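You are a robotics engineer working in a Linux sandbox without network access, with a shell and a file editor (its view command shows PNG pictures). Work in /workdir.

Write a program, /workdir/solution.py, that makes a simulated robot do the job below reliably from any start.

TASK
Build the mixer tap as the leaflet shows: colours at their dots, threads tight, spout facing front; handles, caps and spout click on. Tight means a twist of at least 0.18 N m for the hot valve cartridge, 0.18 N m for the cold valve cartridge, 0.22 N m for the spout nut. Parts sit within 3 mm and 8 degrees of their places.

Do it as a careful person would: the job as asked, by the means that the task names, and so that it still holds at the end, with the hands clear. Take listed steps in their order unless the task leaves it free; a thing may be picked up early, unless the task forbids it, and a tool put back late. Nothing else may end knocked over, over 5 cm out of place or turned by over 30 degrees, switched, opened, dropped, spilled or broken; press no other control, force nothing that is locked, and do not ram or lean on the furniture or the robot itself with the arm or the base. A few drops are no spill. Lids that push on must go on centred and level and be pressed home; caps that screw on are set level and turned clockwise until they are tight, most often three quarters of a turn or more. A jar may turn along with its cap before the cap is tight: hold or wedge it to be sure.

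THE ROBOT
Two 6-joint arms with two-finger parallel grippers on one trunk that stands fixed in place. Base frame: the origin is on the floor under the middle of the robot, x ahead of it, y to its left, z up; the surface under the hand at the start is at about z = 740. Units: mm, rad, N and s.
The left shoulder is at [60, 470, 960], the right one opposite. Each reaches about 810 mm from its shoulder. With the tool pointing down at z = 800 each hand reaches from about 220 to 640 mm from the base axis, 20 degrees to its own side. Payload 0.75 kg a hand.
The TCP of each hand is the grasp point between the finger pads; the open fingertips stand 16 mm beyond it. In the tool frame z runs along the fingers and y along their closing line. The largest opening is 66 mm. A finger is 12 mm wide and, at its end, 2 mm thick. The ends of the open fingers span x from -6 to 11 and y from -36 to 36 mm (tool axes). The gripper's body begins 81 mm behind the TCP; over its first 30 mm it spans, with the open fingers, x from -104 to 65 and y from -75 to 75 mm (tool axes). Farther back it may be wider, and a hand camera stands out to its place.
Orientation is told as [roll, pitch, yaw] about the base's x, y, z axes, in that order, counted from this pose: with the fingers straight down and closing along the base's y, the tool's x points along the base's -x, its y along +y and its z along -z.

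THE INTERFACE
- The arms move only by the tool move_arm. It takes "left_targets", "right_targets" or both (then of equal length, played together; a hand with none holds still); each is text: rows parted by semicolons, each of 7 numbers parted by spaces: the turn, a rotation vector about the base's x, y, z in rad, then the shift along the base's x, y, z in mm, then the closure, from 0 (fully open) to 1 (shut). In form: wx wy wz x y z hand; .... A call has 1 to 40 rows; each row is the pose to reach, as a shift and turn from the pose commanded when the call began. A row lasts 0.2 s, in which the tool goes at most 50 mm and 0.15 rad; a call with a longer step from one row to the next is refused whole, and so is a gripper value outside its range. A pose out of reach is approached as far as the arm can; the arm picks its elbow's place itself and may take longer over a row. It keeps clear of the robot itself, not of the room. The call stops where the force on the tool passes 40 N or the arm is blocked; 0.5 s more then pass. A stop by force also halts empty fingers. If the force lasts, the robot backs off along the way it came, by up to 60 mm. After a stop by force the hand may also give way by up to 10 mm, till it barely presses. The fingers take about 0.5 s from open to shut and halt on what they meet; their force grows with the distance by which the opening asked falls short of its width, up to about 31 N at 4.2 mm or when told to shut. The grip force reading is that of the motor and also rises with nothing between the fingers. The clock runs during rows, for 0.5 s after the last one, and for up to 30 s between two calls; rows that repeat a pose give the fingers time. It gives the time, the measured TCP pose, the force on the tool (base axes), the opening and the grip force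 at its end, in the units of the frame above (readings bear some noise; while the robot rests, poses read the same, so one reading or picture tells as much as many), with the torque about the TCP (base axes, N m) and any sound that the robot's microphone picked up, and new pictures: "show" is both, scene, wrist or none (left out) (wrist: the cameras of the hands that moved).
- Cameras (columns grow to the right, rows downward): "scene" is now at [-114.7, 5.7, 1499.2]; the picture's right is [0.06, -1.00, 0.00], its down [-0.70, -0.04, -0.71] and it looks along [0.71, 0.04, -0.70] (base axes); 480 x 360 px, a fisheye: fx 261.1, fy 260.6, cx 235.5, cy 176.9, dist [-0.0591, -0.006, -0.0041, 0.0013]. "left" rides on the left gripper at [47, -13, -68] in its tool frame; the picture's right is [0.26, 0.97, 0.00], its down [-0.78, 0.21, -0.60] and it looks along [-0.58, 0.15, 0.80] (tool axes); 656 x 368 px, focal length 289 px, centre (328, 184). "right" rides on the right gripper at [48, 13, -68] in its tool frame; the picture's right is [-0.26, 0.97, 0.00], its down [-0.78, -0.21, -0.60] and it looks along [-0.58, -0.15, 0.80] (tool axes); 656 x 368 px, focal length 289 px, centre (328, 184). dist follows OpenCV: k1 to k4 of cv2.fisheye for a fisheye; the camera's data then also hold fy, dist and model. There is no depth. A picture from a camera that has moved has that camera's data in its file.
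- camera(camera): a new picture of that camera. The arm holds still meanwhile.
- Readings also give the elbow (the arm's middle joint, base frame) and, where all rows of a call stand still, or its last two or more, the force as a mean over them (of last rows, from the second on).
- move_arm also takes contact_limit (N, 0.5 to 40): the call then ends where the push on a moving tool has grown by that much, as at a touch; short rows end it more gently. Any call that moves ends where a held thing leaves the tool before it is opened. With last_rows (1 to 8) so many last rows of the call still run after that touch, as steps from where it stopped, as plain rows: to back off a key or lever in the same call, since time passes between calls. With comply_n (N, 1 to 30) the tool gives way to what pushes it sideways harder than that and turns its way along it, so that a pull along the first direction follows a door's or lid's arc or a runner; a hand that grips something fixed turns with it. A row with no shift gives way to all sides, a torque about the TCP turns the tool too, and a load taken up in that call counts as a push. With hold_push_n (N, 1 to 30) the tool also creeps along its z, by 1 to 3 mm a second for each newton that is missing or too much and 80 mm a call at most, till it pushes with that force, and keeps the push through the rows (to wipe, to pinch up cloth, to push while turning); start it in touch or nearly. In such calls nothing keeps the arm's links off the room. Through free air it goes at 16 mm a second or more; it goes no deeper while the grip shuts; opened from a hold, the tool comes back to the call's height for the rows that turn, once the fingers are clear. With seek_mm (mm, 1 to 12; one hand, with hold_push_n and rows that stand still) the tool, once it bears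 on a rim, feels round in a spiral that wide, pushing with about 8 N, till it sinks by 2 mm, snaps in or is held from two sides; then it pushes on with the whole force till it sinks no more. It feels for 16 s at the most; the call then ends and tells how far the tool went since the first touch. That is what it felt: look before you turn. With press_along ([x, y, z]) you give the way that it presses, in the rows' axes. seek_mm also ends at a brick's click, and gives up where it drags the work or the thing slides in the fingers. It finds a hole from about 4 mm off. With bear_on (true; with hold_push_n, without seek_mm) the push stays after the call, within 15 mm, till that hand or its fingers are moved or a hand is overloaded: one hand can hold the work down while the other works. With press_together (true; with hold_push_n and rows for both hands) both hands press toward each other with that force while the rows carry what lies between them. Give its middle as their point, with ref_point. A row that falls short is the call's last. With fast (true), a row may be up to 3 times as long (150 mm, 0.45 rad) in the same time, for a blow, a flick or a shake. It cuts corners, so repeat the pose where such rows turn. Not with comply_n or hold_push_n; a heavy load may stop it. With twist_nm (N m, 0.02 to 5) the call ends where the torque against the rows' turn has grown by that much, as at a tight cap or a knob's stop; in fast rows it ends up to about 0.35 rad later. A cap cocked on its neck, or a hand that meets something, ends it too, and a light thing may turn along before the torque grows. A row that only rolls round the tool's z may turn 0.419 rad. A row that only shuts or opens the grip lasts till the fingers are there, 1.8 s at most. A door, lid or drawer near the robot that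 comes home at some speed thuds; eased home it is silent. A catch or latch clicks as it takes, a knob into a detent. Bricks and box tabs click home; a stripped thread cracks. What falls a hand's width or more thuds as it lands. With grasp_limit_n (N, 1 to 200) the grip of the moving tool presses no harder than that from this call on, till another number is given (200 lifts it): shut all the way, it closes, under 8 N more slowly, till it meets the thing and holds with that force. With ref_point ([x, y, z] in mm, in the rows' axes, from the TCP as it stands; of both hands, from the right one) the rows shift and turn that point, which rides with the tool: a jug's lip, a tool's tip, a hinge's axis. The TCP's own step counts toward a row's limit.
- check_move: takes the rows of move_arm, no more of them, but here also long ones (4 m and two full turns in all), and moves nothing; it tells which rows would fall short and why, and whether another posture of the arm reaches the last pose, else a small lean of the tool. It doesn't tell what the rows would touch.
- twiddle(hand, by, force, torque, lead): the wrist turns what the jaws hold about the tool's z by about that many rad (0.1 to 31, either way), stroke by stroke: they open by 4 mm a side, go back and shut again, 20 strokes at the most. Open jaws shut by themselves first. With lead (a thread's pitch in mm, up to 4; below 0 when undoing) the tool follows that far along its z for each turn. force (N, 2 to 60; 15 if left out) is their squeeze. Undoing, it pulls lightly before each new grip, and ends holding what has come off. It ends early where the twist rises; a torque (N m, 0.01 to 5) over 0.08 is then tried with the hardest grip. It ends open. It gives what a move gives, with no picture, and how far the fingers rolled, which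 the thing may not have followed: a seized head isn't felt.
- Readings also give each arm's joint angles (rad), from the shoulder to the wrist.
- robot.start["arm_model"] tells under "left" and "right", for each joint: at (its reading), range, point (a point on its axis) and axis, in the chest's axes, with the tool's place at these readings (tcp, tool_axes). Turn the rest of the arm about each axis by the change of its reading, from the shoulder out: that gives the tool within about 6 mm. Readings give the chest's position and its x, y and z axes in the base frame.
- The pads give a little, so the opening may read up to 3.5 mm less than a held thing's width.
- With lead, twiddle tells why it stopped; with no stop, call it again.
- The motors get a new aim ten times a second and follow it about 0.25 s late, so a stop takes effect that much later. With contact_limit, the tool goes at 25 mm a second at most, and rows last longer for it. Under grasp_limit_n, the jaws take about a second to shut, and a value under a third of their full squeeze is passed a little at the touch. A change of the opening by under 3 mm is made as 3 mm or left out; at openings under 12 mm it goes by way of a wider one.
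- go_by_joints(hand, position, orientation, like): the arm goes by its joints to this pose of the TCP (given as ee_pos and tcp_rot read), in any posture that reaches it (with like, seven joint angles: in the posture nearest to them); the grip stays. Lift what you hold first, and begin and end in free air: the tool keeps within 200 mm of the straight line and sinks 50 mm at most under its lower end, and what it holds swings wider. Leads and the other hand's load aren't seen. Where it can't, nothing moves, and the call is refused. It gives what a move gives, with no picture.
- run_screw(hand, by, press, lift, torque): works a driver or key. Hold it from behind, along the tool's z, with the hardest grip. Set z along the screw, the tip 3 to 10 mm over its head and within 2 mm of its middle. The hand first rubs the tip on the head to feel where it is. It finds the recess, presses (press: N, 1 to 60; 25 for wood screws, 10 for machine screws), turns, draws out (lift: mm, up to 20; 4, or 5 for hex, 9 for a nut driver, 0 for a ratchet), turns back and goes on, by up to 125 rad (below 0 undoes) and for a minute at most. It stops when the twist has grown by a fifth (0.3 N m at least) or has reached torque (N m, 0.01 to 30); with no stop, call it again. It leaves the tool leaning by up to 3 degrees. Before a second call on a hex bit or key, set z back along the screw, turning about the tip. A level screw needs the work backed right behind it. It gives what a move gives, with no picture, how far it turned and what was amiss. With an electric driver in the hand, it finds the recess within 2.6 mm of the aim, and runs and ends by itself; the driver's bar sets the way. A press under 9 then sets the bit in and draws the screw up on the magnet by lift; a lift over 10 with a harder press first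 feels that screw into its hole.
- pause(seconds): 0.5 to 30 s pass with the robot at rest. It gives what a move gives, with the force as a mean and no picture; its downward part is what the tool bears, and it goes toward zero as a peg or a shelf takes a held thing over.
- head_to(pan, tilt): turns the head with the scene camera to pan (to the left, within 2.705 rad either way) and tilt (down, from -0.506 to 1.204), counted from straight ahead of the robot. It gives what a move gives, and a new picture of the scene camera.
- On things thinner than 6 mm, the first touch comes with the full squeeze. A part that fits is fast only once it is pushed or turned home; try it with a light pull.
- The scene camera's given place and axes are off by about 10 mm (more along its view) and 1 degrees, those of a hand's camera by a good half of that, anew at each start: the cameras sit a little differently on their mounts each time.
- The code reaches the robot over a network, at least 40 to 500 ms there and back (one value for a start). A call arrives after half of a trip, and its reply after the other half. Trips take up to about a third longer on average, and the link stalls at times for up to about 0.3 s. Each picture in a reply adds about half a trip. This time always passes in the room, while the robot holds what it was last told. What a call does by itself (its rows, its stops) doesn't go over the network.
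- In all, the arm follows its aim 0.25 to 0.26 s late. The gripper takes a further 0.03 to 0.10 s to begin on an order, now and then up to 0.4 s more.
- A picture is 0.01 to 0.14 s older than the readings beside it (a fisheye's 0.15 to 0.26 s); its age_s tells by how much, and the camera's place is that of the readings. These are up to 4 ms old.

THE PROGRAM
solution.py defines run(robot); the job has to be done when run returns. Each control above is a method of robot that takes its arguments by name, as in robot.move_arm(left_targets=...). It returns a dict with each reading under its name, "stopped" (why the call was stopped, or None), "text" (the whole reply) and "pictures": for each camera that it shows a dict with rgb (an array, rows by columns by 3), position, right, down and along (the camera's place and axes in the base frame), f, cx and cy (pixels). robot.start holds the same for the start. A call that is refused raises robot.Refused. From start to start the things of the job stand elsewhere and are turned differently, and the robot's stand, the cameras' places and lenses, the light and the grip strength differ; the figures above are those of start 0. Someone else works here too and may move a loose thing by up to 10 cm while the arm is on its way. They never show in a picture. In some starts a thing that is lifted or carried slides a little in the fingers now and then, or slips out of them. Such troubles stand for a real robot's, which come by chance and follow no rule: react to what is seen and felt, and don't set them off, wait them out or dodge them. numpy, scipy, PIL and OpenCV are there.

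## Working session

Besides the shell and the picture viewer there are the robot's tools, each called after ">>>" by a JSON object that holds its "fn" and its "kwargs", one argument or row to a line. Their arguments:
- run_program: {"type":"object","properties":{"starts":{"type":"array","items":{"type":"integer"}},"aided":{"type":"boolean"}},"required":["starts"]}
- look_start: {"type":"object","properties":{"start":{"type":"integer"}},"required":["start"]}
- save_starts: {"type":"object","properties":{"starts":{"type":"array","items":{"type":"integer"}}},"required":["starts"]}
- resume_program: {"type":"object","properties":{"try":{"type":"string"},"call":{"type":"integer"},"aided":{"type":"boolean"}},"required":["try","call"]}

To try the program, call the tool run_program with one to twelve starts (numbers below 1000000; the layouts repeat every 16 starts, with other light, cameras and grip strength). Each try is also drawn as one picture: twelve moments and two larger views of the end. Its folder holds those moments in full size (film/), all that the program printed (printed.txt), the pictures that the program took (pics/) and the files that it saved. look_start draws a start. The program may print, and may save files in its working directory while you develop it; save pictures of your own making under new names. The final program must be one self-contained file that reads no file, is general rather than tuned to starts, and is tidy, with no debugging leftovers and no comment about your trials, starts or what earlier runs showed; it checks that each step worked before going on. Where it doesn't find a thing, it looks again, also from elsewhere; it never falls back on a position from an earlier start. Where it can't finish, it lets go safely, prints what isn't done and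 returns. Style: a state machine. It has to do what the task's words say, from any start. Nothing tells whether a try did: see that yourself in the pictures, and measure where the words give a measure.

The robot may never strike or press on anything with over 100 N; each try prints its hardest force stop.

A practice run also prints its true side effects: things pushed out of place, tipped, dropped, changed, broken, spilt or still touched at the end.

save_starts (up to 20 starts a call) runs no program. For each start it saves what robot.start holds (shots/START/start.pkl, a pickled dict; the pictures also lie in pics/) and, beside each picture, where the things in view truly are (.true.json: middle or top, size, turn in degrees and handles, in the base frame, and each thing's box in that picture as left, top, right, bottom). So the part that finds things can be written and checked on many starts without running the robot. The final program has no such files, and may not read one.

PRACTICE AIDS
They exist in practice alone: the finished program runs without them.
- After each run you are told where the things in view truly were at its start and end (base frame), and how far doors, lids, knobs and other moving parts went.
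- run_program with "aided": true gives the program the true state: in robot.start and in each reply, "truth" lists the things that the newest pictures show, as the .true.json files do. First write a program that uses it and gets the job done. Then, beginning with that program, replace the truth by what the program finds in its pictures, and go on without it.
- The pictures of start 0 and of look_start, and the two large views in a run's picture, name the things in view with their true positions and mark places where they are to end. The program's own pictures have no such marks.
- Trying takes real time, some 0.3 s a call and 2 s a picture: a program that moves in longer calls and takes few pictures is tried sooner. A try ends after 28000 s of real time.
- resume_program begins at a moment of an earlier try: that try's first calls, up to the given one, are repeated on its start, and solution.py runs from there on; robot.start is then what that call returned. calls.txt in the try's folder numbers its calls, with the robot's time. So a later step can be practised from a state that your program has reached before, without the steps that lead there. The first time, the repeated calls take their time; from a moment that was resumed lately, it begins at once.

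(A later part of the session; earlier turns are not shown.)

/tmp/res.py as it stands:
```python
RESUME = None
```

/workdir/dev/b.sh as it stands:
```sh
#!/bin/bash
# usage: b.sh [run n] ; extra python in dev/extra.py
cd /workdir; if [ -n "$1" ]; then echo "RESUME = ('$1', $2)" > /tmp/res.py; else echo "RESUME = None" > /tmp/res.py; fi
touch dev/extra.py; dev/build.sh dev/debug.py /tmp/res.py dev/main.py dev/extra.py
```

```bash
cd /workdir && cat src/50_bench.py src/60_planner.py
```

```text
# ---------------------------------------------------------------- what is on the table

INVENTORY = {name: 2 if name in ('seal', 'shroud') else 1 for name, kind in KINDS.items() if kind.hue}
LEAFLET_LEAN = 22 * DEG


def upright(place):
    return place[2, 2] > .9


def lying(spot, direction, kind):
    """The pose of a part on its side, with its top pointing in that direction."""
    axes = rz(direction) @ ry(np.pi / 2)
    return pose(spot + kind.solids[0].radius * UP - axes @ kind.middle, axes)


def resting_poses(name, spot):
    """The ways in which a thing may rest at a spot of the table."""
    if 'cartridge' in name:
        return [lying(spot, direction, KINDS[name]) for direction in np.arange(0, 360, 24) * DEG]
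    yaws = {ROUND: [0], 4: [0, 22, 45, 67], 1: []}[KINDS[name].symmetry]
    return [pose(spot, rz(yaw * DEG)) for yaw in yaws]


def leeway(thing, shift):
    """How far a thing on the table may be from where it is believed to be."""
    if not upright(thing.place):
        tip = np.r_[np.cross(UP, thing.place[:3, 2]) * 4 * DEG, 0, 0, 0]
        return spread([.01, .01, 10], [shift, shift, .5]) + np.outer(tip, tip)
    if thing.name == 'spout':
        return spread([1, 1, 5], [shift, shift, .7])
    return spread([.01, .01, {ROUND: .01, 4: 12, 1: 3}[thing.kind.symmetry]], [shift, shift, .2])


def spins(thing):
    """Turns about its own axis from which to search for a thing that looks different when turned."""
    angles = {4: (-30, -15, 15, 30)}.get(thing.kind.symmetry, ())
    return [np.r_[thing.place[:3, 2] * angle * DEG, 0, 0, 0] for angle in angles]


class Bench:
    """The table and what is known to be on it."""

    def __init__(self, view, camera):
        """Finds the table and what is fixed on it in the head camera's plan view."""
        masks = hues(view.rgb)
        green = blobs(morph(masks['green'], cv2.MORPH_OPEN, 7), 5000)
        if not green:
            raise Setback('the table was not seen')
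        self.edge = cv2.convexHull(np.float32(view.on_level(pixels_of(green[0]), camera, TABLE)[:, :2]))[:, 0]
        self.things = []
        covered = morph(self.table(view, camera) & ~masks['green'], cv2.MORPH_CLOSE, 3)
        for blob in blobs(morph(covered, cv2.MORPH_OPEN, 23), 1700):
            if masks['pale'][blob].mean() > .4:
                self.add_leaflet(view.on_level(pixels_of(blob), camera, TABLE))
            elif masks['dark'][blob].mean() > .3:
                self.add_fixture(view, camera, blob, {'body': 275})
        for blob in blobs(morph(masks['wood'] & self.bare(view, camera), cv2.MORPH_OPEN, 7), 150):
            self.add_fixture(view, camera, blob, {'block': 150, 'stand': 75})
        for name in 'body', 'stand', 'leaflet':
            if len(self.named(name)) != 1:
                raise Setback(f'the {name} was not seen')
        self.body = self.named('body')[0]
        self.things.append(Thing('spout', self.named('stand')[0].place @ SPOUT_IN_STAND))
        dots = apply(camera @ self.body.place, [[DOT_X, y, PLATE_TOP] for y in (PORT, -PORT)])
        redness = sample(view.smooth, view.project(dots)) @ [1, 0, -1]
        self.hot = PORT * np.sign(redness[0] - redness[1])

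    def add_leaflet(self, points):
        y = np.unique(points[:, 1])
        x = np.array([points[points[:, 1] == column, 0].min() for column in y])
        foot = x < np.percentile(x, 30) + 25
        for slack in 20, 10, 10:
            slope, offset = np.polyfit(y[foot], x[foot], 1)
            foot = np.abs(x - slope * y - offset) < slack
        middle = (y[foot].min() + y[foot].max()) / 2
        axes = rz(-np.arctan(slope)) @ ry(LEAFLET_LEAN)
        self.things.append(Thing('leaflet', pose([slope * middle + offset, middle, TABLE], axes)))

    def add_fixture(self, view, camera, blob, lengths):
        """Adds the one of some oblong things, with these lengths, that a patch shows."""
        points = view.on_level(pixels_of(blob), camera, TABLE + 14)[:, :2]
        name = min(lengths, key=lambda name: abs(lengths[name] - np.ptp(points[:, 1])))
        thing = Thing(name, pose([*(points.min(0) + points.max(0)) / 2, TABLE]))
        match = locate(view, thing.shapes(camera), camera, thing.middle, spread([.001, .001, 2], [12, 12, .001]), 6)
        if match.share > .3 and abs(lengths[name] - np.ptp(points[:, 1])) < 50:
            thing.place = displacement(match.twist * [0, 0, 1, 1, 1, 0], thing.middle) @ thing.place
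            self.things.append(thing)

    def inside(self, point):
        """How far a point lies within the table's edge."""
        return cv2.pointPolygonTest(self.edge, (float(point[0]), float(point[1])), True)

    def named(self, name):
        return [thing for thing in self.things if thing.name == name]

    def loose(self):
        return [thing for thing in self.things if thing.kind.grip and not thing.fitted]

    def missing(self):
        return [name for name, count in INVENTORY.items() if len(self.named(name)) < count]

    def free_spots(self, but=None):
        """Spots of the table that are well clear of everything, those that both arms reach best first."""
        grid = np.dstack([*np.mgrid[240:640:20, -400:401:20], np.full((20, 41), TABLE)]).reshape(-1, 3)
        room = np.min([thing.distance(grid + 5 * UP) for thing in self.things if thing is not but], 0)
        room = np.minimum(room, [self.inside(spot) + 10 for spot in grid])
        reach = np.max([norm(grid - shoulder(sign), axis=1) for sign in (1, -1)], 0)
        spots = []
        for spot in grid[np.argsort(reach + 5 * (75 - room).clip(0) + 1000 * (room < 45))]:
            if len(spots) < 4 and all(norm(spot - other) > 70 for other in spots):
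                spots.append(spot)
        return spots

    def cover(self, view, camera, but=None, margin=3):
        """The pixels that known things take up."""
        shells = [shape for thing in self.things if thing is not but for shape in thing.shells()]
        return view.cover(shells, camera, margin)

    def table(self, view, camera):
        return morph(view.cover([prism('dark', self.edge, TABLE)], camera), cv2.MORPH_ERODE, 9)

    def bare(self, view, camera, margin=3):
        """The pixels in which nothing known hides the table."""
        return self.table(view, camera) & ~view.hidden & ~self.cover(view, camera, margin=margin)

    def clues(self, view, camera):
        """The spots where the plan view shows something unknown. Forgets the parts that have left their places."""
        green = np.float32(hues(view.rgb)['green'] & self.table(view, camera))[..., None] + np.full(3, 1e-4, np.float32)
        ratio = view.smooth * cv2.GaussianBlur(green, (0, 0), 9) / cv2.GaussianBlur(view.rgb * green + 1e-6, (0, 0), 9)
        odd = (ratio.max(2) > 1.13) | (ratio.min(2) < .75)
        for thing in self.loose():
            area = view.cover(thing.shells(), camera, 1)
            if thing.kind.hue and odd[area].mean() < .12:
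                self.things.remove(thing)
        patches = blobs(morph(odd & self.bare(view, camera), cv2.MORPH_CLOSE, 5), 14)
        spots = [view.on_level(pixels_of(patch).mean(0), camera, TABLE + 8) for patch in patches if patch.sum() < 900]
        return [spot for spot in spots if self.inside(spot) > 20 and spot[0] < 800 and abs(spot[1]) < 620]

    def discover(self, view, camera):
        """Adds the missing parts that a hand camera's picture shows on the table."""
        free = self.bare(view, camera, 5)
        if free.sum() < 3000:
            return
        masks = hues(view.rgb * table_gain(view.rgb[free]))
        for hue in 'red', 'blue', 'pale', 'dark':
            for blob in blobs(morph(masks[hue] & free, cv2.MORPH_CLOSE, 5), 40)[:8]:
                names = [name for name in INVENTORY if KINDS[name].hue == hue]
                if free[blob].mean() < .5 or not set(names) & set(self.missing()):
                    continue
                thing = self.identify(view, camera, blob & free, names)
                if thing and thing.name in self.missing():
                    self.things.append(thing)
                    free &= ~view.cover(thing.shells(), camera, 5)

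    def identify(self, view, camera, blob, names):
        """The part whose outline best fits a patch of colour, if any does."""
        pixels, best, found = pixels_of(blob), .55, None
        for name in names:
            height = 13 if 'cartridge' in name else .7 * max(solid.high for solid in KINDS[name].solids)
            spot = view.on_level((pixels.min(0) + pixels.max(0)) / 2, camera, TABLE + height) - height * UP
            if norm(apply(camera, spot)) > 360:
                continue
            for place in resting_poses(name, spot):
                thing = Thing(name, place)
                match = locate(view, thing.shapes(camera), camera, thing.middle, leeway(thing, 6),
                               0 if 'cartridge' in name else 14)
                thing.place = displacement(match.twist, thing.middle) @ place
                area = view.cover(thing.shells(), camera, 2)
                whole = not (area & view.hidden).any() and not area[[0, -1]].any() and not area[:, [0, -1]].any()
                apart = all(other.distance(thing.middle[None]) > thing.kind.grip.width / 2 - 4 for other in self.things)
                score = match.share * area[blob].mean() ** .5 * whole * apart
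                if score > best:
                    best, found = score, thing
        return found
# ---------------------------------------------------------------- choosing arms, grips and ways

NOTCH = 10 * DEG
ROLLS = np.array([0, 10, -10, 20, -20]) * DEG
RELAY_COST = 3.0
NO_LOAD = np.zeros((0, 3))

Choice = namedtuple('Choice', 'cost tool', defaults=(np.inf, None))
Move = namedtuple('Move', 'cost arm thing pick put target', defaults=(np.inf,) + (None,) * 5)
Stroke = namedtuple('Stroke', 'cost arm lean turns', defaults=(np.inf, None, 0, ()))


def cheapest(options, nothing):
    return min([nothing, *options], key=lambda option: option.cost)


def grasp(kind, place, turn, lean):
    """The tool pose that holds a part, turned about the part's axis and leaning against it."""
    axes = place[:3, :3] @ attitude(turn, lean)
    depth = kind.grip.depth if upright(place) else 6 - 8 * abs(axes[2, 1])
    return pose(apply(place, kind.middle) - axes @ pad_point(axes, depth), axes)


def peering(arm, tool):
    """A pose like another from which the camera looks well down: the hand dips, and the wrist rises in its place."""
    dip = ry(max(0, np.arccos(-(tool @ inv(arm.eye))[2, 2]) - 60 * DEG))
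    dipped = tool @ pose(HAND * (dip @ UP - UP), dip)
    return raised(dipped, tool[2, 3] - dipped[2, 3])


def yaw_between(kind, place, target):
    """The turn about its axis that takes a part from the target to a place, and the share that is no symmetry."""
    axes = target[:3, :3].T @ place[:3, :3]
    turn = np.arctan2(axes[1, 0] - axes[0, 1], axes[0, 0] + axes[1, 1])
    return turn, 0.0 if kind.symmetry == ROUND else wrap(turn, 2 * np.pi / kind.symmetry)


def seated(held, target, like):
    """The tool pose that has the held part at the target, turned as nearly as may be like another pose."""
    turn, excess = yaw_between(held.kind, like @ held.place, target)
    return target @ pose(rotation=rz(turn - excess)) @ inv(held.place)


class Planner:
    """Weighs the poses of an arm by its reach and by how clear it stays of a set of things."""

    def __init__(self, things, arms=(), shunned=(), notch=NOTCH):
        self.things, self.arms, self.shunned, self.notch = things, arms, shunned, notch

    def gaps(self, points, limit):
        """The gaps between some points and each thing that comes within a limit of them."""
        gaps = [limit]
        for thing in self.things:
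            near = points[((points - thing.middle) ** 2).sum(1) < (thing.kind.extent + limit) ** 2]
            if len(near):
                gaps.append(thing.distance(near).min())
        return np.minimum(gaps, limit)

    def clearance(self, arm, q, opening, load=NO_LOAD):
        """The least gap that the gripper, the forearm and what is held leave."""
        points = apply(arm.tool_at(q), np.vstack([HOUSING, forearm(q, arm.sign), fingers(opening), load]))
        return min(self.gaps(points, 25).min(), points[:len(HOUSING), 2].min() - TABLE)

    @staticmethod
    def strain(arm, tool):
        """The cost of a pose for the arm itself: a stretched elbow and a straight wrist steer badly."""
        if norm(tool[:3, 3] - HAND * tool[:3, 2] - shoulder(arm.sign)) > 650:
            return np.inf
        q = arm.joints_for(tool)
        bend = q[2] - ELBOW_OFFSET
        if bend < .3 or (q < JOINT_LOW + JOINT_MARGIN).any() or (q > JOINT_HIGH - JOINT_MARGIN).any():
            return np.inf
        return 8 * max(0, .9 - bend) ** 2 + 6 * max(0, .8 - q[4]) ** 2 + .1 * q[3] ** 2 + .03 * q[5] ** 2

    def effort(self, arm, tool):
        """The cost of working in a pose: a leaning hand gives way, most of all when it leans aside."""
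        leaning = tool[:3, 2] @ rz(arm.radial(tool[:3, 3]))
        return self.strain(arm, tool) + 1.5 * leaning[0] ** 2 + 4 * leaning[1] ** 2

    def approach(self, arm, tool, opening):
        """A pose on the way to another from which the camera sees what is before the fingers, if there is room."""
        for back, up in (38, 12), (25, 25), (12, 38):
            start = raised(tool @ pose(-back * UP), up)
            if all(self.clearance(arm, arm.joints_for(raised(start, height)), opening) > 4 for height in (0, 45, 90)):
                return start
        return None

    def crowding(self, arm, tool, part):
        """The cost of how near to other things the open hand comes on its way to a part."""
        opening = part.kind.opening
        bulk = apply(tool, np.vstack([HOUSING, forearm(arm.joints_for(tool), arm.sign)]))
        tips = apply(tool, fingers(opening))
        wide, narrow = np.r_[self.gaps(bulk, 20), min(bulk[:, 2].min() - TABLE, 20)], self.gaps(tips, 9)
        if min(wide.min() - 4, narrow.min() - 1.5, part.distance(bulk).min() - 3, part.distance(tips).min() - 2) < 0:
            return np.inf
        start = Planner(self.things + [part]).approach(arm, tool, opening)
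        if start is None or any(self.clearance(arm, arm.joints_for(raised(tool, up)), opening) < 3 for up in (25, 60)):
            return np.inf
        return 8 * ((1 - wide / 20) ** 2).sum() + 8 * ((1 - narrow / 9) ** 2).sum() + self.strain(arm, start) / 4

    @staticmethod
    def best(tools, floors, surcharge, limit=np.inf):
        """The cheapest of some poses, whose costs are their floors and a surcharge that is slow to reckon."""
        choice = Choice()
        for index in np.argsort(floors):
            if floors[index] >= min(choice.cost, limit):
                break
            choice = cheapest([Choice(floors[index] + surcharge(tools[index]), tools[index])], choice)
        return choice

    def vantage(self, arm, target, distance, swing=0.0):
        """A pose from which the camera sees the target from about above, swung that far from straight ahead."""
        tools, floors = [], []
        for turn in range(-40, 41, 20):
            for lean in range(-10, 51, 10):
                tools.append(arm.viewpoint(target, arm.radial(target) + swing + turn * DEG, lean * DEG, distance))
                floors.append(self.strain(arm, tools[-1]) + 2 * (turn / 40) ** 2 + (lean / 20) ** 2)
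        return self.best(tools, floors, lambda tool: 0 if self.clearance(arm, arm.joints_for(tool), OPENING) > 20 else np.inf)

    def holds(self, name, place, limit=np.inf):
        """The best tool pose for each way of holding a part at a place."""
        part, found = Thing(name, place), {}
        period = self.notch if part.kind.symmetry == ROUND else 2 * np.pi / part.kind.symmetry
        steepest = (80 if upright(place) else 140) * DEG
        for arm, lean in product(self.arms, np.arange(-steepest, steepest + DEG, self.notch)):
            if not upright(place):
                groups = [bearing(-place[2, :3] * np.sign(lean)) + ROLLS] if abs(lean) > 39 * DEG else []
            else:
                firsts = [period / 2] if part.kind.symmetry == 4 else np.arange(0, period - 1e-6, NOTCH)
                groups = [first + np.arange(0, 2 * np.pi - 1e-6, period) for first in firsts]
            for turns in groups:
                tools = [grasp(part.kind, place, turn, lean) for turn in turns]
                floors = [self.effort(arm, tool) + 12 * tool[2, 1] ** 2 +
                          1.5 * sum(norm(turn_of(tool @ inv(other))) < .3 for other in self.shunned) for tool in tools]
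                choice = self.best(tools, floors, lambda tool: self.crowding(arm, tool, part), limit)
                if choice.tool is not None:
                    found[arm, round(lean / DEG), round(turns[0] / NOTCH + .01) % max(1, round(period / NOTCH))] = choice
        return found

    def ease(self, thing):
        """The cost of the best way to take hold of a part."""
        return cheapest(self.holds(thing.name, thing.place, 9).values(), Choice()).cost

    def move(self, thing, target, spots, direct=True):
        """The cheapest move of a part to the target, or else to a spot from which it gets there more easily."""
        def join(picks, puts, place):
            return cheapest([Move(picks[way].cost + puts[way].cost, way[0], thing, picks[way].tool, puts[way].tool, place)
                             for way in picks if way in puts], Move())

        here, there = self.holds(thing.name, thing.place), self.holds(thing.name, target)
        least = RELAY_COST + sum(cheapest(holds.values(), Choice()).cost for holds in (here, there))
        best = join(here, there, target) if direct else Move()
        for place in [place for spot in spots for place in resting_poses(thing.name, spot)]:
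            if best.cost > least:
                between = self.holds(thing.name, place, min(best.cost - least, 4))
                first = join(here, between, place)
                best = cheapest([first._replace(cost=first.cost + join(between, there, target).cost + RELAY_COST)], best)
        return best

    def stroke(self, part):
        """The arm, the lean and the clockwise run of turns with which to screw a part in."""
        turns, strokes = -NOTCH * np.arange(36), []
        for arm in self.arms:
            for lean in np.arange(-60 * DEG, 61 * DEG, self.notch):
                tools = [grasp(part.kind, part.place, turn, lean) for turn in turns]
                costs = [self.effort(arm, tool) for tool in tools]
                costs = np.tile([cost + self.crowding(arm, tool, part) if cost < 6 else np.inf
                                 for cost, tool in zip(costs, tools)], 2)
                for first in range(36):
                    for count in range(2, 19, 2):
                        run = costs[first:first + count + 1]
                        strokes.append(Stroke(run.mean() + run.max() / 2 + 20 / count, arm, lean,
                                              turns[first] - NOTCH * np.arange(count + 1)))
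        return cheapest(strokes, Stroke())

    def way(self, arm, goal, load=NO_LOAD):
        """Joint angles along a way to a pose: up, across at the least height that keeps clear, and down."""
        start, ways = arm.tool, []
        low = max(start[2, 3], goal[2, 3])
        for height in low + np.array([0, 25, 50, 80, 120, 170, 230]):
            up = arm.line(raised(start, height - start[2, 3]))
            down = arm.line(raised(goal, height - goal[2, 3]), goal)[::-1] + [arm.joints_for(goal)]
            across = list(np.linspace(up[-1], down[0], 3 + int(np.abs(down[0] - up[-1]).max() / .04)))
            gap = min(self.clearance(arm, q, max(arm.opening, arm.width), load) for q in across)
            sag = min(arm.tool_at(q)[2, 3] for q in across) - min(height, TABLE + 45)
            ways.append((min(gap, 20 + sag), up + down))
            if ways[-1][0] >= 18:
                break
        gap, path = max(ways, key=lambda way: way[0])
        if gap < 4:
            raise Setback(f'the {arm.side} arm has no clear way')
        return path
```

```bash
cd /workdir && cat src/70_job.py
```

```text
# ---------------------------------------------------------------- the job

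# Heights of a part's foot: where it is clear of the tap, where it must be in line, where it rests, where it is home.
Step = namedtuple('Step', 'name y clear entry rest home')
SCREWED = {'red cartridge': .18, 'blue cartridge': .18, 'nut': .22}
RINGS = ('seal', 'gland ring')
CLICKED = ('handle', 'cap', 'spout')
THREAD_TURN = 18.7
ATTEMPTS = 8


def leaflet_steps(hot):
    ports = {'red': hot, 'blue': -hot}.items()
    return [*(Step('seal', y, 49.4, 49.4, 49.7, FLANGE_TOP) for _, y in ports),
            *(Step(colour + ' cartridge', y, 53.2, 49.4, 43.3, 38.3) for colour, y in ports),
            Step('gland ring', 0, 60.2, 60.2, BOSS_TOP, BOSS_TOP),
            Step('nut', 0, 63.3, 63.3, 53.8, 47.8),
            *(Step('shroud', y, 99.6, 67.6, 41.5, 41.5) for _, y in ports),
            *(Step(colour + ' handle', y, 99.6, 99.6, 87.5, 86.3) for colour, y in ports),
            *(Step(colour + ' cap', y, 115.5, 115.5, 112, 110) for colour, y in ports),
            Step('spout', 0, 68.2, 68.2, 39, 37.5)]


State = Enum('State', 'BEGIN SURVEY CHOOSE FETCH CARRY INSERT LAY_DOWN SCREW ALIGN INSPECT RECOVER FINISH END')


class Job:
    """The state machine. Each state is a method that does its work and names the next state."""

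    def __init__(self, robot):
        self.robot = robot
        self.arms = [Arm(robot, 'left'), Arm(robot, 'right')]
        self.bench = None
        self.steps = leaflet_steps(PORT)
        self.arm = self.move = self.held = self.gripped = self.origin = None
        self.start_step()

    def start_step(self):
        self.shunned, self.setbacks, self.placed, self.turned, self.fast = [], 0, None, 0.0, False

    def run(self, state=State.BEGIN):
        while state != State.END:
            try:
                state = getattr(self, state.name.lower())()
            except (Setback, self.robot.Refused) as setback:
                print(f'{state.name}: {setback}')
                self.setbacks += 1
                state = State.END if state == State.FINISH else State.FINISH if self.setbacks > 2 * ATTEMPTS else State.RECOVER

    # ------------------------------------------------------------ the states

    def begin(self):
        for arm in self.arms:
            arm.anchor(arm.joints_for(park_pose(arm)))
        self.bench = Bench(*self.overview())
        self.steps = leaflet_steps(self.bench.hot)
        for arm in self.arms:
            self.calibrate(arm)
        self.scout(self.bench.named('stand')[0].middle, 0)
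        return State.SURVEY

    def survey(self):
        """Finds the parts that are missing: the head camera gives clues, and the hand cameras follow them up."""
        self.use(None)
        bench = self.bench
        clues = bench.clues(*self.overview())
        for swing in np.array([0, 45, -45]) * DEG:
            for spot in sorted(clues, key=lambda spot: -spot[1]):
                if bench.missing() and all(norm((thing.middle - spot)[:2]) > 30 for thing in bench.loose()):
                    self.scout(spot, swing)
            if not swing:
                clues += [apply(bench.body.place, [x, y, 0]) for x in (-90, 90) for y in (-130, 0, 130)]
        if not [thing for thing in bench.loose() if thing.name == self.step.name]:
            raise Setback(f'the {self.step.name} was not found')
        return State.CHOOSE

    def choose(self):
        """Plans the next move: of a part that the growing tap would shut in, or else of the step's own part."""
        self.move = self.rescue()
        parts = [thing for thing in self.bench.loose() if thing.name == self.step.name]
        parts = [part for part in parts if norm((part.middle - self.seat(0)[:3, 3])[:2]) < 30] or parts
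        if not self.move.arm and not parts:
            return State.SURVEY
        if not self.move.arm:
            self.move = self.best_move(parts, self.step)
        if not self.move.arm:
            self.bench.things = [thing for thing in self.bench.things if thing.fitted or not thing.kind.hue]
            raise Setback(f'neither hand can get the {self.step.name} to its place')
        return State.FETCH

    def fetch(self):
        _, arm, part, pick, _, _ = self.move
        self.use(arm)
        arm.opening = part.kind.opening
        self.travel(self.approach(pick))
        shift = self.see_part(arm.look(), part)
        if shift is None:
            self.bench.things.remove(part)
            raise Setback(f'the {part.name} is not where it was')
        if norm(apply(shift, part.middle) - part.middle) > 6 or norm(turn_of(shift)) > 12 * DEG:
            return State.CHOOSE
        pick = shift @ pick
        self.shunned.append(pick)
        arm.come(pick, apply(inv(pick), part.middle))
        arm.close(part.kind.grip)
        self.gripped = Thing(part.name, inv(arm.tool) @ part.place)
        self.gripped.place[1, 3] -= self.gripped.middle[1]
        self.held, self.origin = self.gripped, part.place
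        self.bench.things.remove(part)
        if self.fast:
            return State.ALIGN
        arm.glide(raised(arm.tool, 45 if part.name == 'spout' else 25))
        return State.CARRY if self.move.target[2, 3] > TABLE + 30 else State.LAY_DOWN

    def carry(self):
        self.travel(peering(self.arm, self.aim(self.step.clear + 22)))
        view = self.arm.look()
        self.see_held(view)
        if not self.see_body(view):
            raise Setback("the tap's body was not seen")
        return State.INSERT

    def insert(self):
        arm, step = self.arm, self.step
        hover = step.entry + 2.5 + 2 * norm(self.move.put[:2, 2])
        if norm(turn_of(arm.tool @ inv(self.aim(0)))) > 10 * DEG:
            self.travel(self.aim(step.clear + 22))
        arm.come(self.aim(hover + 4), self.foot, 1)
        view = arm.look()
        self.see_held(view)
        self.see_body(view, reach=0)
        arm.sink(self.aim(hover + 3), self.foot)
        arm.settle(self.aim(hover), self.foot, .5)
        if arm.sink(self.aim(step.rest), self.foot) > max(3.5, (step.entry - step.rest) / 2):
            raise Setback(f'the {step.name} does not go in')
        if step.name.endswith(CLICKED) and not arm.press(self.foot, 33):
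            raise Setback(f'the {step.name} does not click')
        self.placed, self.turned, self.fast = self.move.thing, 0.0, step.name.endswith(CLICKED)
        self.let_go(self.seat(step.rest if step.name in SCREWED else step.home))
        return State.INSPECT

    def lay_down(self):
        arm, target = self.arm, self.move.target
        self.travel(seated(self.held, raised(target, 30), self.move.put))
        self.see_held(arm.look())
        arm.come(seated(self.held, raised(target, 1), self.move.put), self.held.middle, 1.5)
        arm.sink(seated(self.held, target, self.move.put), self.held.middle)
        self.let_go(target)
        return State.CHOOSE if self.setbacks < ATTEMPTS else State.FINISH

    def screw(self):
        part, step = self.placed, self.step
        _, arm, lean, turns = self.planner(part).stroke(part)
        if not arm:
            raise Setback(f'neither hand can turn the {part.name}')
        self.use(arm)
        arm.opening = part.kind.opening
        self.travel(self.approach(grasp(part.kind, part.place, turns[0], lean)))
        self.see_body(arm.look())
        firm = 0
        while firm < 3:
            if self.turned > 2 * THREAD_TURN:
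                raise Setback(f'the {part.name} does not get tight')
            start = grasp(part.kind, part.place, turns[0], lean)
            point = apply(inv(start), part.middle)
            arm.come(raised(start, 1), point, 1.2)
            arm.close(part.kind.grip)
            low, last = arm.miss(start, point)[2], 0
            for last in range(2, len(turns), 2):
                self.turned += 2 * NOTCH
                part.place = self.seat(np.interp(self.turned, [0, THREAD_TURN], [step.rest, step.home]))
                tools = [raised(grasp(part.kind, part.place, turn, lean), low) for turn in turns[last - 1:last + 1]]
                arm.bear(tools, point, 3 if self.turned < 7 else 0, 1)
                firm += self.turned > .85 * THREAD_TURN and arm.twist > SCREWED[part.name] + .07
                if firm == 3:
                    break
            arm.set_fingers(part.kind.opening)
            if firm < 3:
                arm.follow([arm.joints_for(raised(grasp(part.kind, part.place, turn, lean), 8))
                            for turn in turns[last::-1]])
        part.place, self.fast = self.seat(step.home), True
        arm.glide(self.approach(arm.tool))
        return State.INSPECT

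    def align(self):
        """Turns a part that has clicked on till it faces the right way."""
        goal = seated(self.held, self.seat(self.step.home), self.arm.tool)
        self.arm.bear([goal], self.foot, 0)
        self.let_go(self.seat(self.step.home))
        return State.INSPECT

    def inspect(self):
        """Checks that the part sits where it was put."""
        part = self.placed
        error = self.measure(part)
        tolerance = 1.3 if part.name in RINGS else 3
        if error is None or np.abs(error[3:]).max() > tolerance or norm(error[:2]) > 6 * DEG:
            if not self.fast:
                self.placed = None
                if error is None:
                    self.bench.things.remove(part)
                else:
                    part.place = displacement(error, part.middle) @ part.place
                raise Setback(f'the {part.name} does not sit on the tap')
            print(f'The {part.name} has gone home, but does not look so')
        elif abs(error[2]) > 4 * DEG and self.setbacks < 3:
            self.setbacks += 1
            part.place = displacement(error, part.middle) @ part.place
            return State.CHOOSE
        if part.name in SCREWED and not self.fast:
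            return State.SCREW
        part.fitted = True
        self.steps.pop(0)
        self.start_step()
        return State.CHOOSE if self.steps else State.FINISH

    def recover(self):
        """Gets the hand free, and takes up the step again."""
        arm = self.arm
        if not self.bench or not all(arm.calibrated for arm in self.arms):
            return State.BEGIN if self.setbacks < 3 else State.FINISH
        if self.held and self.fast:
            self.let_go(self.seat(self.step.home))
        if self.held and not arm.holds(self.held.kind.grip):
            self.held = None
        if arm:
            if not self.held and arm.width > 5:
                arm.set_fingers(max(arm.opening, min(arm.width + 14, OPENING)))
            if arm.tool[2, 3] < TABLE + 200:
                arm.glide(raised(arm.tool if self.held else self.approach(arm.tool), 45))
            if arm.adrift:
                arm.anchor(arm.q)
        if self.held:
            if self.setbacks % 3 and self.move.target[2, 3] > TABLE + 30:
                return State.CARRY
            self.move = self.move._replace(put=self.move.pick, target=self.origin)
            return State.LAY_DOWN
        return State.FINISH if self.setbacks >= ATTEMPTS else State.INSPECT if self.placed else State.SURVEY

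    def finish(self):
        for step in self.steps:
            print(f'Not done: the {step.name}')
        if self.held:
            self.arm.glide(seated(self.held, self.origin, self.move.pick))
            self.let_go(self.origin)
        self.use(None)
        return State.END

    # ------------------------------------------------------------ planning

    def best_move(self, parts, step, direct=True):
        for notch in NOTCH, NOTCH / 3:
            move = cheapest([self.planner(part, notch).move(part, self.seat(step.rest, step), self.bench.free_spots(part), direct)
                             for part in parts], Move())
            if move.cost < 6 + RELAY_COST * (move.target is not None and move.target[2, 3] < TABLE + 30):
                break
        return move

    def rescue(self):
        """A move that brings a part forward which would be hard to get at when its turn comes, if there is one."""
        for part in self.bench.loose():
            turn = max(index for index, step in enumerate(self.steps) if step.name == part.name)
            if part.handy or not turn:
                continue
            now, later = self.planner(part, NOTCH / 2), self.planner(part, NOTCH / 2)
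            later.things = [thing for thing in now.things if thing.name not in [step.name for step in self.steps[:turn]]]
            later.things += [Thing(step.name, self.seat(step.home, step)) for step in self.steps[:turn]]
            cost = later.ease(part)
            part.handy = cost < RELAY_COST + 1
            if not part.handy and now.ease(part) + RELAY_COST < cost:
                move = self.best_move([part], self.steps[turn], direct=False)
                if move.arm:
                    return move
        return Move()

    # ------------------------------------------------------------ moving

    @property
    def step(self):
        return self.steps[0]

    def seat(self, height, step=None):
        return self.bench.body.place @ pose([0, (step or self.step).y, height])

    @property
    def foot(self):
        return self.held.place[:3, 3]

    def aim(self, height):
        """The tool pose that has the held part's foot at a height over its seat."""
        return seated(self.held, self.seat(height), self.move.put)

    def planner(self, but=None, notch=NOTCH):
        uncharted = [] if all(arm.calibrated for arm in self.arms) else [Thing('uncharted', pose([500, 0, TABLE]))]
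        return Planner([thing for thing in self.bench.things if thing is not but] + uncharted,
                       self.arms, self.shunned, notch)

    def use(self, arm):
        """Lets one arm work, with the other one out of its way."""
        if self.arm and self.arm is not arm:
            self.travel(park_pose(self.arm))
        self.arm = arm

    def approach(self, tool):
        start = self.planner().approach(self.arm, tool, self.arm.opening)
        return raised(tool, 40) if start is None else start

    def travel(self, goal):
        load = apply(self.held.place, self.held.kind.corners) if self.held else NO_LOAD
        self.arm.follow(self.planner().way(self.arm, goal, load))

    def let_go(self, place):
        part = self.move.thing
        self.arm.set_fingers(part.kind.opening)
        part.place, self.held = place, None
        self.bench.things.append(part)
        self.arm.glide(self.approach(self.arm.tool))

    # ------------------------------------------------------------ looking

    def overview(self):
        return plan_view(self.robot.head_to(pan=0, tilt=.9)['pictures']['scene'])

    def visit(self, arms, target, distance, swing):
        """Takes a picture of a place from about that distance."""
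        for farther in 1, 1.15, 1.3, 1.5:
            choices = {arm: self.planner().vantage(arm, target, distance * farther, swing) for arm in arms}
            arm = min(arms, key=lambda arm: choices[arm].cost - 1.5 * (arm is self.arm))
            if choices[arm].tool is not None:
                self.use(arm)
                arm.opening = OPENING
                self.travel(choices[arm].tool)
                return arm.look()
        raise Setback('no hand can look at a place')

    def calibrate(self, arm):
        """Learns the camera's colours, its mount and the arm's errors from views of the tap's body."""
        body, fingers_seen = self.bench.body, False
        for swing in np.array([0, 35, -35, 15, -15]) * DEG:
            view = self.visit([arm], body.middle, 330, swing)
            arm.gain = arm.gain * table_gain(view.rgb[self.bench.bare(view, arm.camera)])
            fingers_seen = fingers_seen or arm.find_own_fingers(arm.look())
            if fingers_seen and self.see_body(arm.look(), reach=70, turns=np.arange(-9, 10, 3) * DEG):
                break
        else:
            raise Setback(f'the {arm.side} camera did not find its fingers and the body')
        arm.calibrated = True
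        for swing in np.array([45, -45]) * DEG:
            self.see_body(self.visit([arm], body.middle, 250, swing), reach=20)

    def scout(self, spot, swing):
        view = self.visit(self.arms, spot, 230, swing)
        self.see_body(view)
        for thing in self.bench.things:
            if thing.name in ('block', 'stand', 'spout') and view.shows(apply(self.arm.camera, thing.middle)):
                self.see_part(view, thing)
        self.bench.discover(view, self.arm.camera)

    def masked(self, view, but):
        """The view without the pixels in which other things, or what is held, may hide a thing."""
        view, camera = copy.copy(view), self.arm.camera
        others = [thing for thing in self.bench.things if thing is not but and
                  (but is self.bench.body or norm(apply(camera, thing.middle)) < norm(apply(camera, but.middle)))]
        shells = [shape for thing in others if thing is not self.bench.body for shape in thing.shells()]
        view.hidden = view.hidden | view.cover(shells, camera, 3)
        if self.held:
            view.hidden |= view.cover(self.held.shells(), self.arm.eye, 5)
        return view

    def see_body(self, view, **search):
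        body = self.bench.body
        return self.arm.sight(self.masked(view, body), body.shapes(self.arm.camera), body.middle, **search) is not None

    def see_part(self, view, part):
        """Finds a thing near its believed place, and gives the motion that takes that place to the true one."""
        self.see_body(view, reach=0)
        shift = self.arm.sight(self.masked(view, part), part.shapes(self.arm.camera), part.middle, leeway(part, 5), 24,
                               spins=spins(part))
        if shift is not None:
            part.place = shift @ part.place
        return shift

    def measure(self, part):
        """The twist that takes a part on the tap from its believed place to its true one, or None if it is not seen."""
        spin = np.r_[UP * (part.kind.symmetry != ROUND) * 10 * DEG, 0, 0, 0]
        expected = spread([2, 2, .01], 2) + np.outer(spin, spin)
        weights, twists = [], []
        for swing in np.array([50, -50, 0, 90, -90]) * DEG:
            view = self.visit([self.arm] if self.arm else self.arms, part.middle, 170, swing)
            camera = self.arm.camera if self.see_body(view) else None
            if camera is not None:
                match = locate(self.masked(view, part), part.shapes(camera, True), camera, part.middle, expected, 12,
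                               spins=spins(part))
                if match.share > .6 and match.count > 15:
                    weights.append(inv(uncertainty(match, camera, part.middle) + spread(0, .2)))
                    twists.append(weights[-1] @ match.twist)
            if len(weights) == 2:
                return np.linalg.solve(sum(weights), sum(twists))
        return None

    def see_held(self, view):
        """Corrects the held part's place in the hand."""
        part, eye = self.gripped, self.arm.eye
        if not self.arm.holds(part.kind.grip):
            raise Setback(f'the {part.name} has left the fingers')
        spin = np.r_[part.place[:3, 2] * (part.kind.symmetry != ROUND) * 8 * DEG, 0, 0, 0]
        expected = spread([.4, 1.5, .4], [1.2, .4, 1.2]) + np.outer(spin, spin)
        shapes = moved(part.shapes(eye, True), np.diag([1, part.kind.grip.squash, 1, 1]))
        match = locate(view, shapes, eye, part.middle, 9 * expected, 30, spins=spins(part))
        if match.share > .55:
            noise = uncertainty(match, eye, part.middle)
            if match.twist @ np.linalg.solve(expected + noise, match.twist) > 12:
                expected = 20 * expected
            twist = expected @ np.linalg.solve(expected + noise, match.twist)
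            self.held = Thing(part.name, displacement(twist, part.middle) @ part.place)


def park_pose(arm):
    return pose([170, 690 * arm.sign, 1080], attitude(1.1 * arm.sign, 0))


def run(robot):
    Job(robot).run()
```

```bash
cd /workdir && cat dev/debug.py dev/main.py dev/build.sh; cat dev/core.py; cat dev/f.sh dev/lo.sh dev/ed.py; ls runs | tail -20
```

```text
# ---- dev layer
import pickle, os, time, sys, base64, zlib
np.set_printoptions(precision=2, suppress=True, linewidth=200)
LOG = []; KEEP = True
say = print; OUT = []
def print(*a, end='\n'):
    with open('out.txt', 'a') as f: say(*a, end=end, file=f)
SHOTS = []
class Spy:
    def __init__(s, robot, n=0):
        s.__dict__.update(r=robot, start=robot.start, n=n, truth={}, Refused=robot.Refused)
    def __getattr__(s, name):
        if name.startswith('__'): raise AttributeError(name)
        def call(**kw):
            d = getattr(s.r, name)(**kw); s.n += 1
            LOG.append(dict(n=s.n, name=name, kw=kw, d={**d, 'text': d['text'][:300] if name != 'camera' else '', 'pictures': {c: {**p, 'rgb': cv2.imencode('.png', p['rgb'])[1] if KEEP else None} for c, p in (d.get('pictures') or {}).items()}}))
            for l in d['text'].split('\n'):
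                if l and not l.startswith(('left_', 'right_', 'chest', 'head pan', 'truth', 'clock', 'picture', 'taken', 'left joints', 'right joints')): print(f'  [{s.n}] ~~', l[:300])
            if d.get('truth'): s.truth = d['truth']
            return d
        return call
    def __reduce__(s): return (int, (s.n,))
def overlay(view, shapes, frame, label, scale=2):
    im = cv2.resize((255 * (view.rgb.clip(0, 255) / 255) ** .8).astype(np.uint8), None, fx=scale, fy=scale, interpolation=cv2.INTER_CUBIC)
    e = outline(view, shapes, frame, view.hidden) if shapes else None
    if e is not None:
        off, g = find_edges(view, e, 2)
        for p, o, gg in zip(e.pixels, off, g):
            cv2.circle(im, tuple(np.round(((p + .5) * scale - .5) * 8).astype(int).tolist()), 8, (0, 255, 0) if abs(o) < 1.2 and gg > 3 else (255, 0, 255), -1, cv2.LINE_AA, 3)
    im = np.ascontiguousarray(im[::-1, ::-1]); cv2.putText(im, label, (4, 20), 0, .7, (255, 255, 0), 2)
    return im
SPY = [None]
def snap(view, shapes, frame, label):
    n = SPY[0].n if SPY[0] else 0; k = sum(s == n for s in SHOTS); SHOTS.append(n)
    cv2.imwrite(f'o{n:04d}_{k}.jpg', overlay(view, shapes, frame, f'{n} {label}')[..., ::-1], [1, 88])
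_locate = locate
QUIET = [0]
def locate(view, shapes, frame, pivot, covariance, *a, **k):
    m = _locate(view, shapes, frame, pivot, covariance, *a, **k)
    if QUIET[0]: return m
    txt = f'{m.share:.2f} {m.count:.0f} r{np.round(m.twist[:3] / DEG, 1)} t{np.round(m.twist[3:], 1)}'
    if VERBOSE: print(f'  [{SPY[0].n}] fit', sys._getframe(2 if sys._getframe(1).f_code.co_name == 'sight' else 1).f_code.co_name, txt)
    snap(view, shapes, frame @ displacement(m.twist, pivot), txt)
    return m
_discover = Bench.discover
def discover(self, view, camera, *a, **k):
    QUIET[0] = 1; before = list(self.things); t = time.process_time()
    try: _discover(self, view, camera, *a, **k)
    finally: QUIET[0] = 0
    new = [t for t in self.things if t not in before]
    print(f'  [{SPY[0].n}] found', [(t.name, t.middle.round().tolist()) for t in new], round(time.process_time() - t, 1))
DISC = []
if 'core' not in __name__: Bench.discover = discover
VERBOSE = True
def dump():
    pickle.dump(LOG, open('log.pkl', 'wb'))
def save_state(state):
    pickle.dump(state, open(f'state{SPY[0].n:04d}.pkl', 'wb'))
def truth(name):
    return [(t['centre'], t['yaw'], t['tilt']) for t in SPY[0].truth if name in t['name']]
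def register():
    import types
    m = types.ModuleType(__name__); m.__dict__.update(globals()); sys.modules[__name__] = m
class Loader(pickle.Unpickler):
    def find_class(s, m, n):
        return globals()[n] if n in globals() and not m.startswith(('numpy', 'builtins', 'scipy')) else super().find_class(m, n)
def load_state(run, n):
    job, state = Loader(open(f'/workdir/runs/{run}/state{n:04d}.pkl', 'rb')).load()
    return job, state
Kind.__reduce__ = lambda k: (kind_named, ([n for n in KINDS if KINDS[n] is k][0],))
def kind_named(n): return KINDS[n]
def run(robot):
    register(); r = SPY[0] = Spy(robot); t = time.time()
    try: main(r)
    finally: dump(); say('real', round(time.time() - t), 'cpu', round(time.process_time()), 'calls', r.n)
def hl(T):
    z = T[:3, 2]; h = bearing(np.cross(T[:3, 1], UP)); return f'h{h / DEG:.0f} l{np.arcsin(z @ [np.cos(h), np.sin(h), 0]) / DEG:.0f}'
def clock(): return next((e['d']['clock'] for e in LOG[::-1] if 'clock' in e['d']), 0)
JOB = [None]; STOP = [None]; VERB = [0]
def wrap_state(name):
    f = getattr(Job, name)
    def g(self):
        JOB[0] = self
        if name in ('choose', 'fetch', 'carry', 'insert', 'screw', 'inspect', 'recover', 'survey'):
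            for a in self.arms: a.reply = {k: v for k, v in a.reply.items() if k != 'pictures'}
            if not os.path.exists(f'state{SPY[0].n:04d}.pkl'): save_state((self, name))
        if STOP[0] and STOP[0](self, name): return State.FINISH if name != 'finish' else f(self)
        print(f'[{SPY[0].n}] t={clock():.0f} {name.upper()}', self.steps[0].name if self.steps else '')
        t = time.process_time(); r = f(self)
        if name == 'choose' and self.move and self.move.arm:
            m = self.move; print(f'    plan {m.arm.side} {m.cost:.1f} at {m.thing.middle.round()} pick {hl(m.pick)} put {hl(m.put)} to {m.target[:3, 3].round()} cpu {time.process_time() - t:.1f}')
        if name == 'inspect' and SPY[0].truth: print('    truth', [(t['name'], t['centre'], t['tilt'], t['yaw']) for t in SPY[0].truth if self.move.thing.name.split()[-1] in t['name']])
        return r
    setattr(Job, name, g)
_measure = Job.measure
def measure(self, part):
    e = _measure(self, part); print('    measured', part.name, e if e is None else (np.round(e[:3] / DEG, 1), np.round(e[3:], 1))); return e
Job.measure = measure
for _s in State:
    if _s != State.END: wrap_state(_s.name.lower())
def wrap_arm(name):
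    f = getattr(Arm, name)
    def g(self, *a, **k):
        r = f(self, *a, **k); job = JOB[0]; txt = ''
        if name == 'press': txt = str(r)
        if name in ('come', 'sink', 'settle'): txt = f'miss {self.miss(a[0], a[1]).round(1)} a{norm(turn_of(self.tool @ inv(a[0]))) / DEG:.1f}'
        if name == 'bear': txt = f'F{a[2]}'
        if job.held and job.move.target[2, 3] > TABLE + 30: P = inv(job.seat(0)) @ self.tool @ job.held.place; txt = (txt if name in ('bear', 'press') else '') + f' foot {P[:3, 3].round(1)} tilt {np.arccos(P[2, 2]) / DEG:.1f}'
        if sys._getframe(1).f_code.co_name == 'screw' and not VERB[0]:
            if name == 'come': print(f'\n  [{SPY[0].n}] stroke z{self.miss(a[0], a[1])[2]:.1f}', end=' ')
            if name == 'bear': m = self.miss(a[0][-1], a[1]); print(f'{self.twist * 100:.0f}' + (f'(xy{norm(m[:2]):.1f})' if norm(m[:2]) > 1.5 else '') + (f'(z{m[2]:.1f})' if abs(m[2]) > 1.2 else ''), end=' ')
        elif name == 'close': print(f'  [{SPY[0].n}] close w', self.width)
        elif name != 'settle' or sys._getframe(1).f_code.co_name != 'come':
            print(f'  [{SPY[0].n}] {name}', txt, *(('lag', np.round((self.command - self.q) * 1e3).astype(int).tolist(), 'F', self.force.round().astype(int).tolist(), 'w', self.width) if VERB[0] else ()))
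        return r
    setattr(Arm, name, g)
for _n in 'come', 'settle', 'sink', 'press', 'bear', 'close': wrap_arm(_n)
def main(r):
    if RESUME:
        job, state = load_state(*RESUME); job.robot = r; r.n = RESUME[1]
        for a in job.arms: a.robot = r
        state = State[state.upper()]
    else: job, state = Job(r), State.BEGIN
    try: job.run(state)
    finally: say('left', [s.name for s in job.steps], 'clock', round(clock()))
#!/bin/bash
# usage: build.sh extra files...
cd /workdir; cat src/[0-9]*.py "$@" > solution.py; python3 -m py_compile solution.py && wc -l solution.py
import glob,pickle,sys,os,json
exec(''.join(open(f).read() for f in sorted(glob.glob('/workdir/src/[0-9]*.py'))))
exec(open('/workdir/dev/debug.py').read()); locate=_locate;Bench.discover=_discover; print=say
from scipy.spatial import cKDTree
def sheet(ims,cols=3,s=1.,out='/workdir/pics/m.png'):
    ims=[cv2.resize(np.ascontiguousarray(i),None,fx=s,fy=s,interpolation=cv2.INTER_AREA if s<1 else cv2.INTER_CUBIC) for i in ims]
    h=max(i.shape[0] for i in ims);w=max(i.shape[1] for i in ims);W=np.zeros((h*((len(ims)+cols-1)//cols),w*cols,3),np.uint8)
    for k,i in enumerate(ims): W[k//cols*h:k//cols*h+i.shape[0],k%cols*w:k%cols*w+i.shape[1]]=i if i.ndim==3 else i[...,None]
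    cv2.imwrite(out,W[...,::-1])
def crop(view,shapes,cam,centre,half,scale=3,label=''):
    im=overlay(view,shapes,cam,'',scale); p=view.project(apply(cam,centre)); x,y=((np.array([view.width,view.height])-p)*scale).astype(int); H=half*scale
    im=np.pad(im,((H,H),(H,H),(0,0))); x=np.clip(x,0,im.shape[1]-2*H); y=np.clip(y,0,im.shape[0]-2*H); im=np.ascontiguousarray(im[y:y+2*H,x:x+2*H]); cv2.putText(im,label,(3,14),0,.5,(255,255,0),1); return im
def bundle(par,free,views,cams,scene,reaches,cam_sd=(.15,.7),sd={},pivot=None):
    """views: list of View; cams: list of frames; scene(par,i)->shapes"""
    par=dict(par);p0=dict(par);n=len(free);tw=np.zeros((len(views),6));piv=np.array(pivot,float)
    for reach in reaches:
        N=n+6*len(views);Hs=np.zeros((N,N));g=np.zeros(N);stats=[]
        for i,v in enumerate(views):
            cam=cams[i]@displacement(tw[i],piv);S=scene(par,i);e=outline(v,S,cam,v.hidden)
            if e is None: continue
            off,sh=find_edges(v,e,reach);P=np.vstack([s.points for s in S]);idx=cKDTree(P).query(e.points)[1]
            seen=apply(cam,e.points);pull=(np.c_[e.normals,-(e.normals*seen[:,:2]).sum(1)/seen[:,2]]*v.focal/seen[:,2:])@cam[:3,:3]
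            J=np.zeros((len(off),N))
            for k,f in enumerate(free): J[:,k]=((np.vstack([s.points for s in scene({**par,f:par[f]+.01},i)])-P)[idx]*pull).sum(1)/.01
            J[:,n+6*i:n+6*i+6]=np.c_[np.cross(e.points-piv,pull),pull]
            w=e.weights*np.clip((sh-2)/5,0,1)/(1+(off/(.4*reach))**2)**2/.64;Hs+=J.T*w@J;g+=J.T@(w*off);stats.append(np.average((abs(off)<1.2)&(sh>3),weights=e.weights))
        pr=np.r_[[1/sd.get(f,3)**2 for f in free],np.tile(np.r_[[1/(cam_sd[0]*DEG)**2]*3,[1/cam_sd[1]**2]*3],len(views))]
        x=np.r_[[(par[f]-p0[f])*(f in sd) for f in free],tw.ravel()];st=np.linalg.solve(Hs+np.diag(pr),g-pr*x)
        for k,f in enumerate(free): par[f]+=st[k]
        tw+=st[n:].reshape(-1,6)
    C=np.sqrt(np.diag(inv(Hs+np.diag(pr))));print(' '.join(f'{f}={par[f]:.2f}({C[k]:.2f})' for k,f in enumerate(free)));print('share',np.array(stats));
    return par,[c@displacement(t,piv) for c,t in zip(cams,tw)]
def mkview(rgb,eye=None,width=66):
    v=View(rgb,FOCAL[0],[327.5,183.5])
    if eye is not None: v.hidden=v.cover(finger_shapes(width,60),eye,4)
    return v
FOCAL=[289.]
def states(run): return sorted(int(f[-8:-4]) for f in glob.glob(f'/workdir/runs/{run}/state*.pkl'))
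_L={}
def log(run):
    if run not in _L: _L[run]={e['n']:e for e in pickle.load(open(f'/workdir/runs/{run}/log.pkl','rb'))}
    return _L[run]
def view_at(run,n,arm):
    L=log(run); m=max(k for k in L if k<n and 'left_width' in L[k]['d']); arm.read(L[m]['d'])
    class R:
        def camera(s,camera):
            p=dict(L[n]['d']['pictures'][camera]); p['rgb']=cv2.imdecode(p['rgb'],1); return dict(pictures={camera:p})
    arm.robot=R(); return arm.look()
def hl(T):
    z = T[:3, 2]; h = bearing(np.cross(T[:3, 1], UP)); return f'h{h / DEG:.0f} l{np.arcsin(z @ [np.cos(h), np.sin(h), 0]) / DEG:.0f}'
def samples(name,*files):
    S=[s for f in files for s in pickle.load(open(f'/workdir/dev/{f}.pkl','rb')) if name in s['name']]
    for s in S:
        v=s['view']=View(s['rgb'],s['focal'],s['centre']); v.hidden=np.unpackbits(s['hidden']).reshape(v.height,v.width)>0
    return S
def bundle2(par,S,cams,scene,reaches,sd={},pivot=(0,0,10),fixed=()):
    par=dict(par);p0=dict(par);free=[f for f in par if f not in fixed];n=len(free);tw=np.zeros((len(S),6));piv=np.array(pivot,float)
    SD=dict(see_part=[.2,.2,8,2,2,.4],see_held=[1.5,1.5,8,1,1,1],inspect=[.3,.3,8,.5,.5,.4])
    for reach in reaches:
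        N=n+6*len(S);Hs=np.zeros((N,N));g=np.zeros(N);stats=[]
        for i,s in enumerate(S):
            v=s['view'];cam=cams[i]@displacement(tw[i],piv);sh_=scene(par,s,cam);e=outline(v,sh_,cam,v.hidden)
            if e is None: stats.append(0);continue
            off,sh=find_edges(v,e,reach);P=np.vstack([x.points for x in sh_]);idx=cKDTree(P).query(e.points)[1]
            seen=apply(cam,e.points);pull=(np.c_[e.normals,-(e.normals*seen[:,:2]).sum(1)/seen[:,2]]*v.focal/seen[:,2:])@cam[:3,:3]
            J=np.zeros((len(off),N))
            for k,f in enumerate(free): J[:,k]=((np.vstack([x.points for x in scene({**par,f:par[f]+.01},s,cam)])-P)[idx]*pull).sum(1)/.01
            J[:,n+6*i:n+6*i+6]=np.c_[np.cross(e.points-piv,pull),pull]
            w=e.weights*np.clip((sh-2)/5,0,1)/(1+(off/(.4*reach))**2)**2/.64;Hs+=J.T*w@J;g+=J.T@(w*off);stats.append(np.average((abs(off)<1.2)&(sh>3),weights=e.weights))
        pr=np.r_[[1/sd.get(f,3)**2 for f in free],np.concatenate([1/(np.array(SD[s['ctx']])*[DEG,DEG,DEG,1,1,1])**2 for s in S])]
        x=np.r_[[(par[f]-p0[f])*(f in sd) for f in free],tw.ravel()];st=np.linalg.solve(Hs+np.diag(pr),g-pr*x)
        for k,f in enumerate(free): par[f]+=st[k]
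        tw+=st[n:].reshape(-1,6)
    C=np.sqrt(np.diag(inv(Hs+np.diag(pr))));say(' '.join(f'{f}={par[f]:.2f}({C[k]:.2f})' for k,f in enumerate(free)));say('share',np.array(stats));
    return par,[c@displacement(t,piv) for c,t in zip(cams,tw)],tw
def zoom(s,shapes,cam,centre,mm,px=260,label=''):
    v=s['view']; half=int(mm*v.focal/apply(cam,centre)[2]); k=max(2,int(np.ceil(px/2/half)))
    return cv2.resize(crop(v,shapes,cam,centre,half,k,''),(px,px),interpolation=cv2.INTER_AREA)
#!/bin/bash
# f.sh run from to : compact log
W=${W:-150} /workdir/dev/lo.sh $1 $2 $3 | grep -av "^$\|t=[0-9]* \(FETCH\|CARRY\|INSERT\)\|close w"
#!/bin/bash
# lo.sh run from to
awk -v a=$2 -v b=${3:-99999} '{ if (match($0,/\[[0-9]+\]/) && RSTART<4) n=substr($0,RSTART+1,RLENGTH-2)+0; if (n>=a && n<=b) print }' /workdir/runs/$1/out.txt | grep -av "^Not done" | sed 's/  */ /g' | cut -c1-${W:-210}
def sub(f,a,b):
    f=f if '/' in f else __import__('glob').glob(f'/workdir/src/{f}*')[0]
    s=open(f).read(); assert s.count(a)==1,(f,s.count(a),a); open(f,'w').write(s.replace(a,b))
def put(f,start,end,new):
    """replace from the text `start` up to (not including) `end`"""
    f=f if '/' in f else __import__('glob').glob(f'/workdir/src/{f}*')[0]
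    s=open(f).read(); assert s.count(start)==1,(f,s.count(start),start); i=s.index(start); j=s.index(end,i+1) if end else len(s)
    open(f,'w').write(s[:i]+new+s[j:])
035_start13
035_start2
035_start4
035_start7
036_start0
036_start13
036_start2
036_start3
036_start6
036_start7
037_start2
037_start3
038_start10
038_start11
038_start12
038_start14
038_start15
038_start5
038_start8
038_start9
```

```bash
cd /workdir && dev/b.sh
```

```text
1798 solution.py
```

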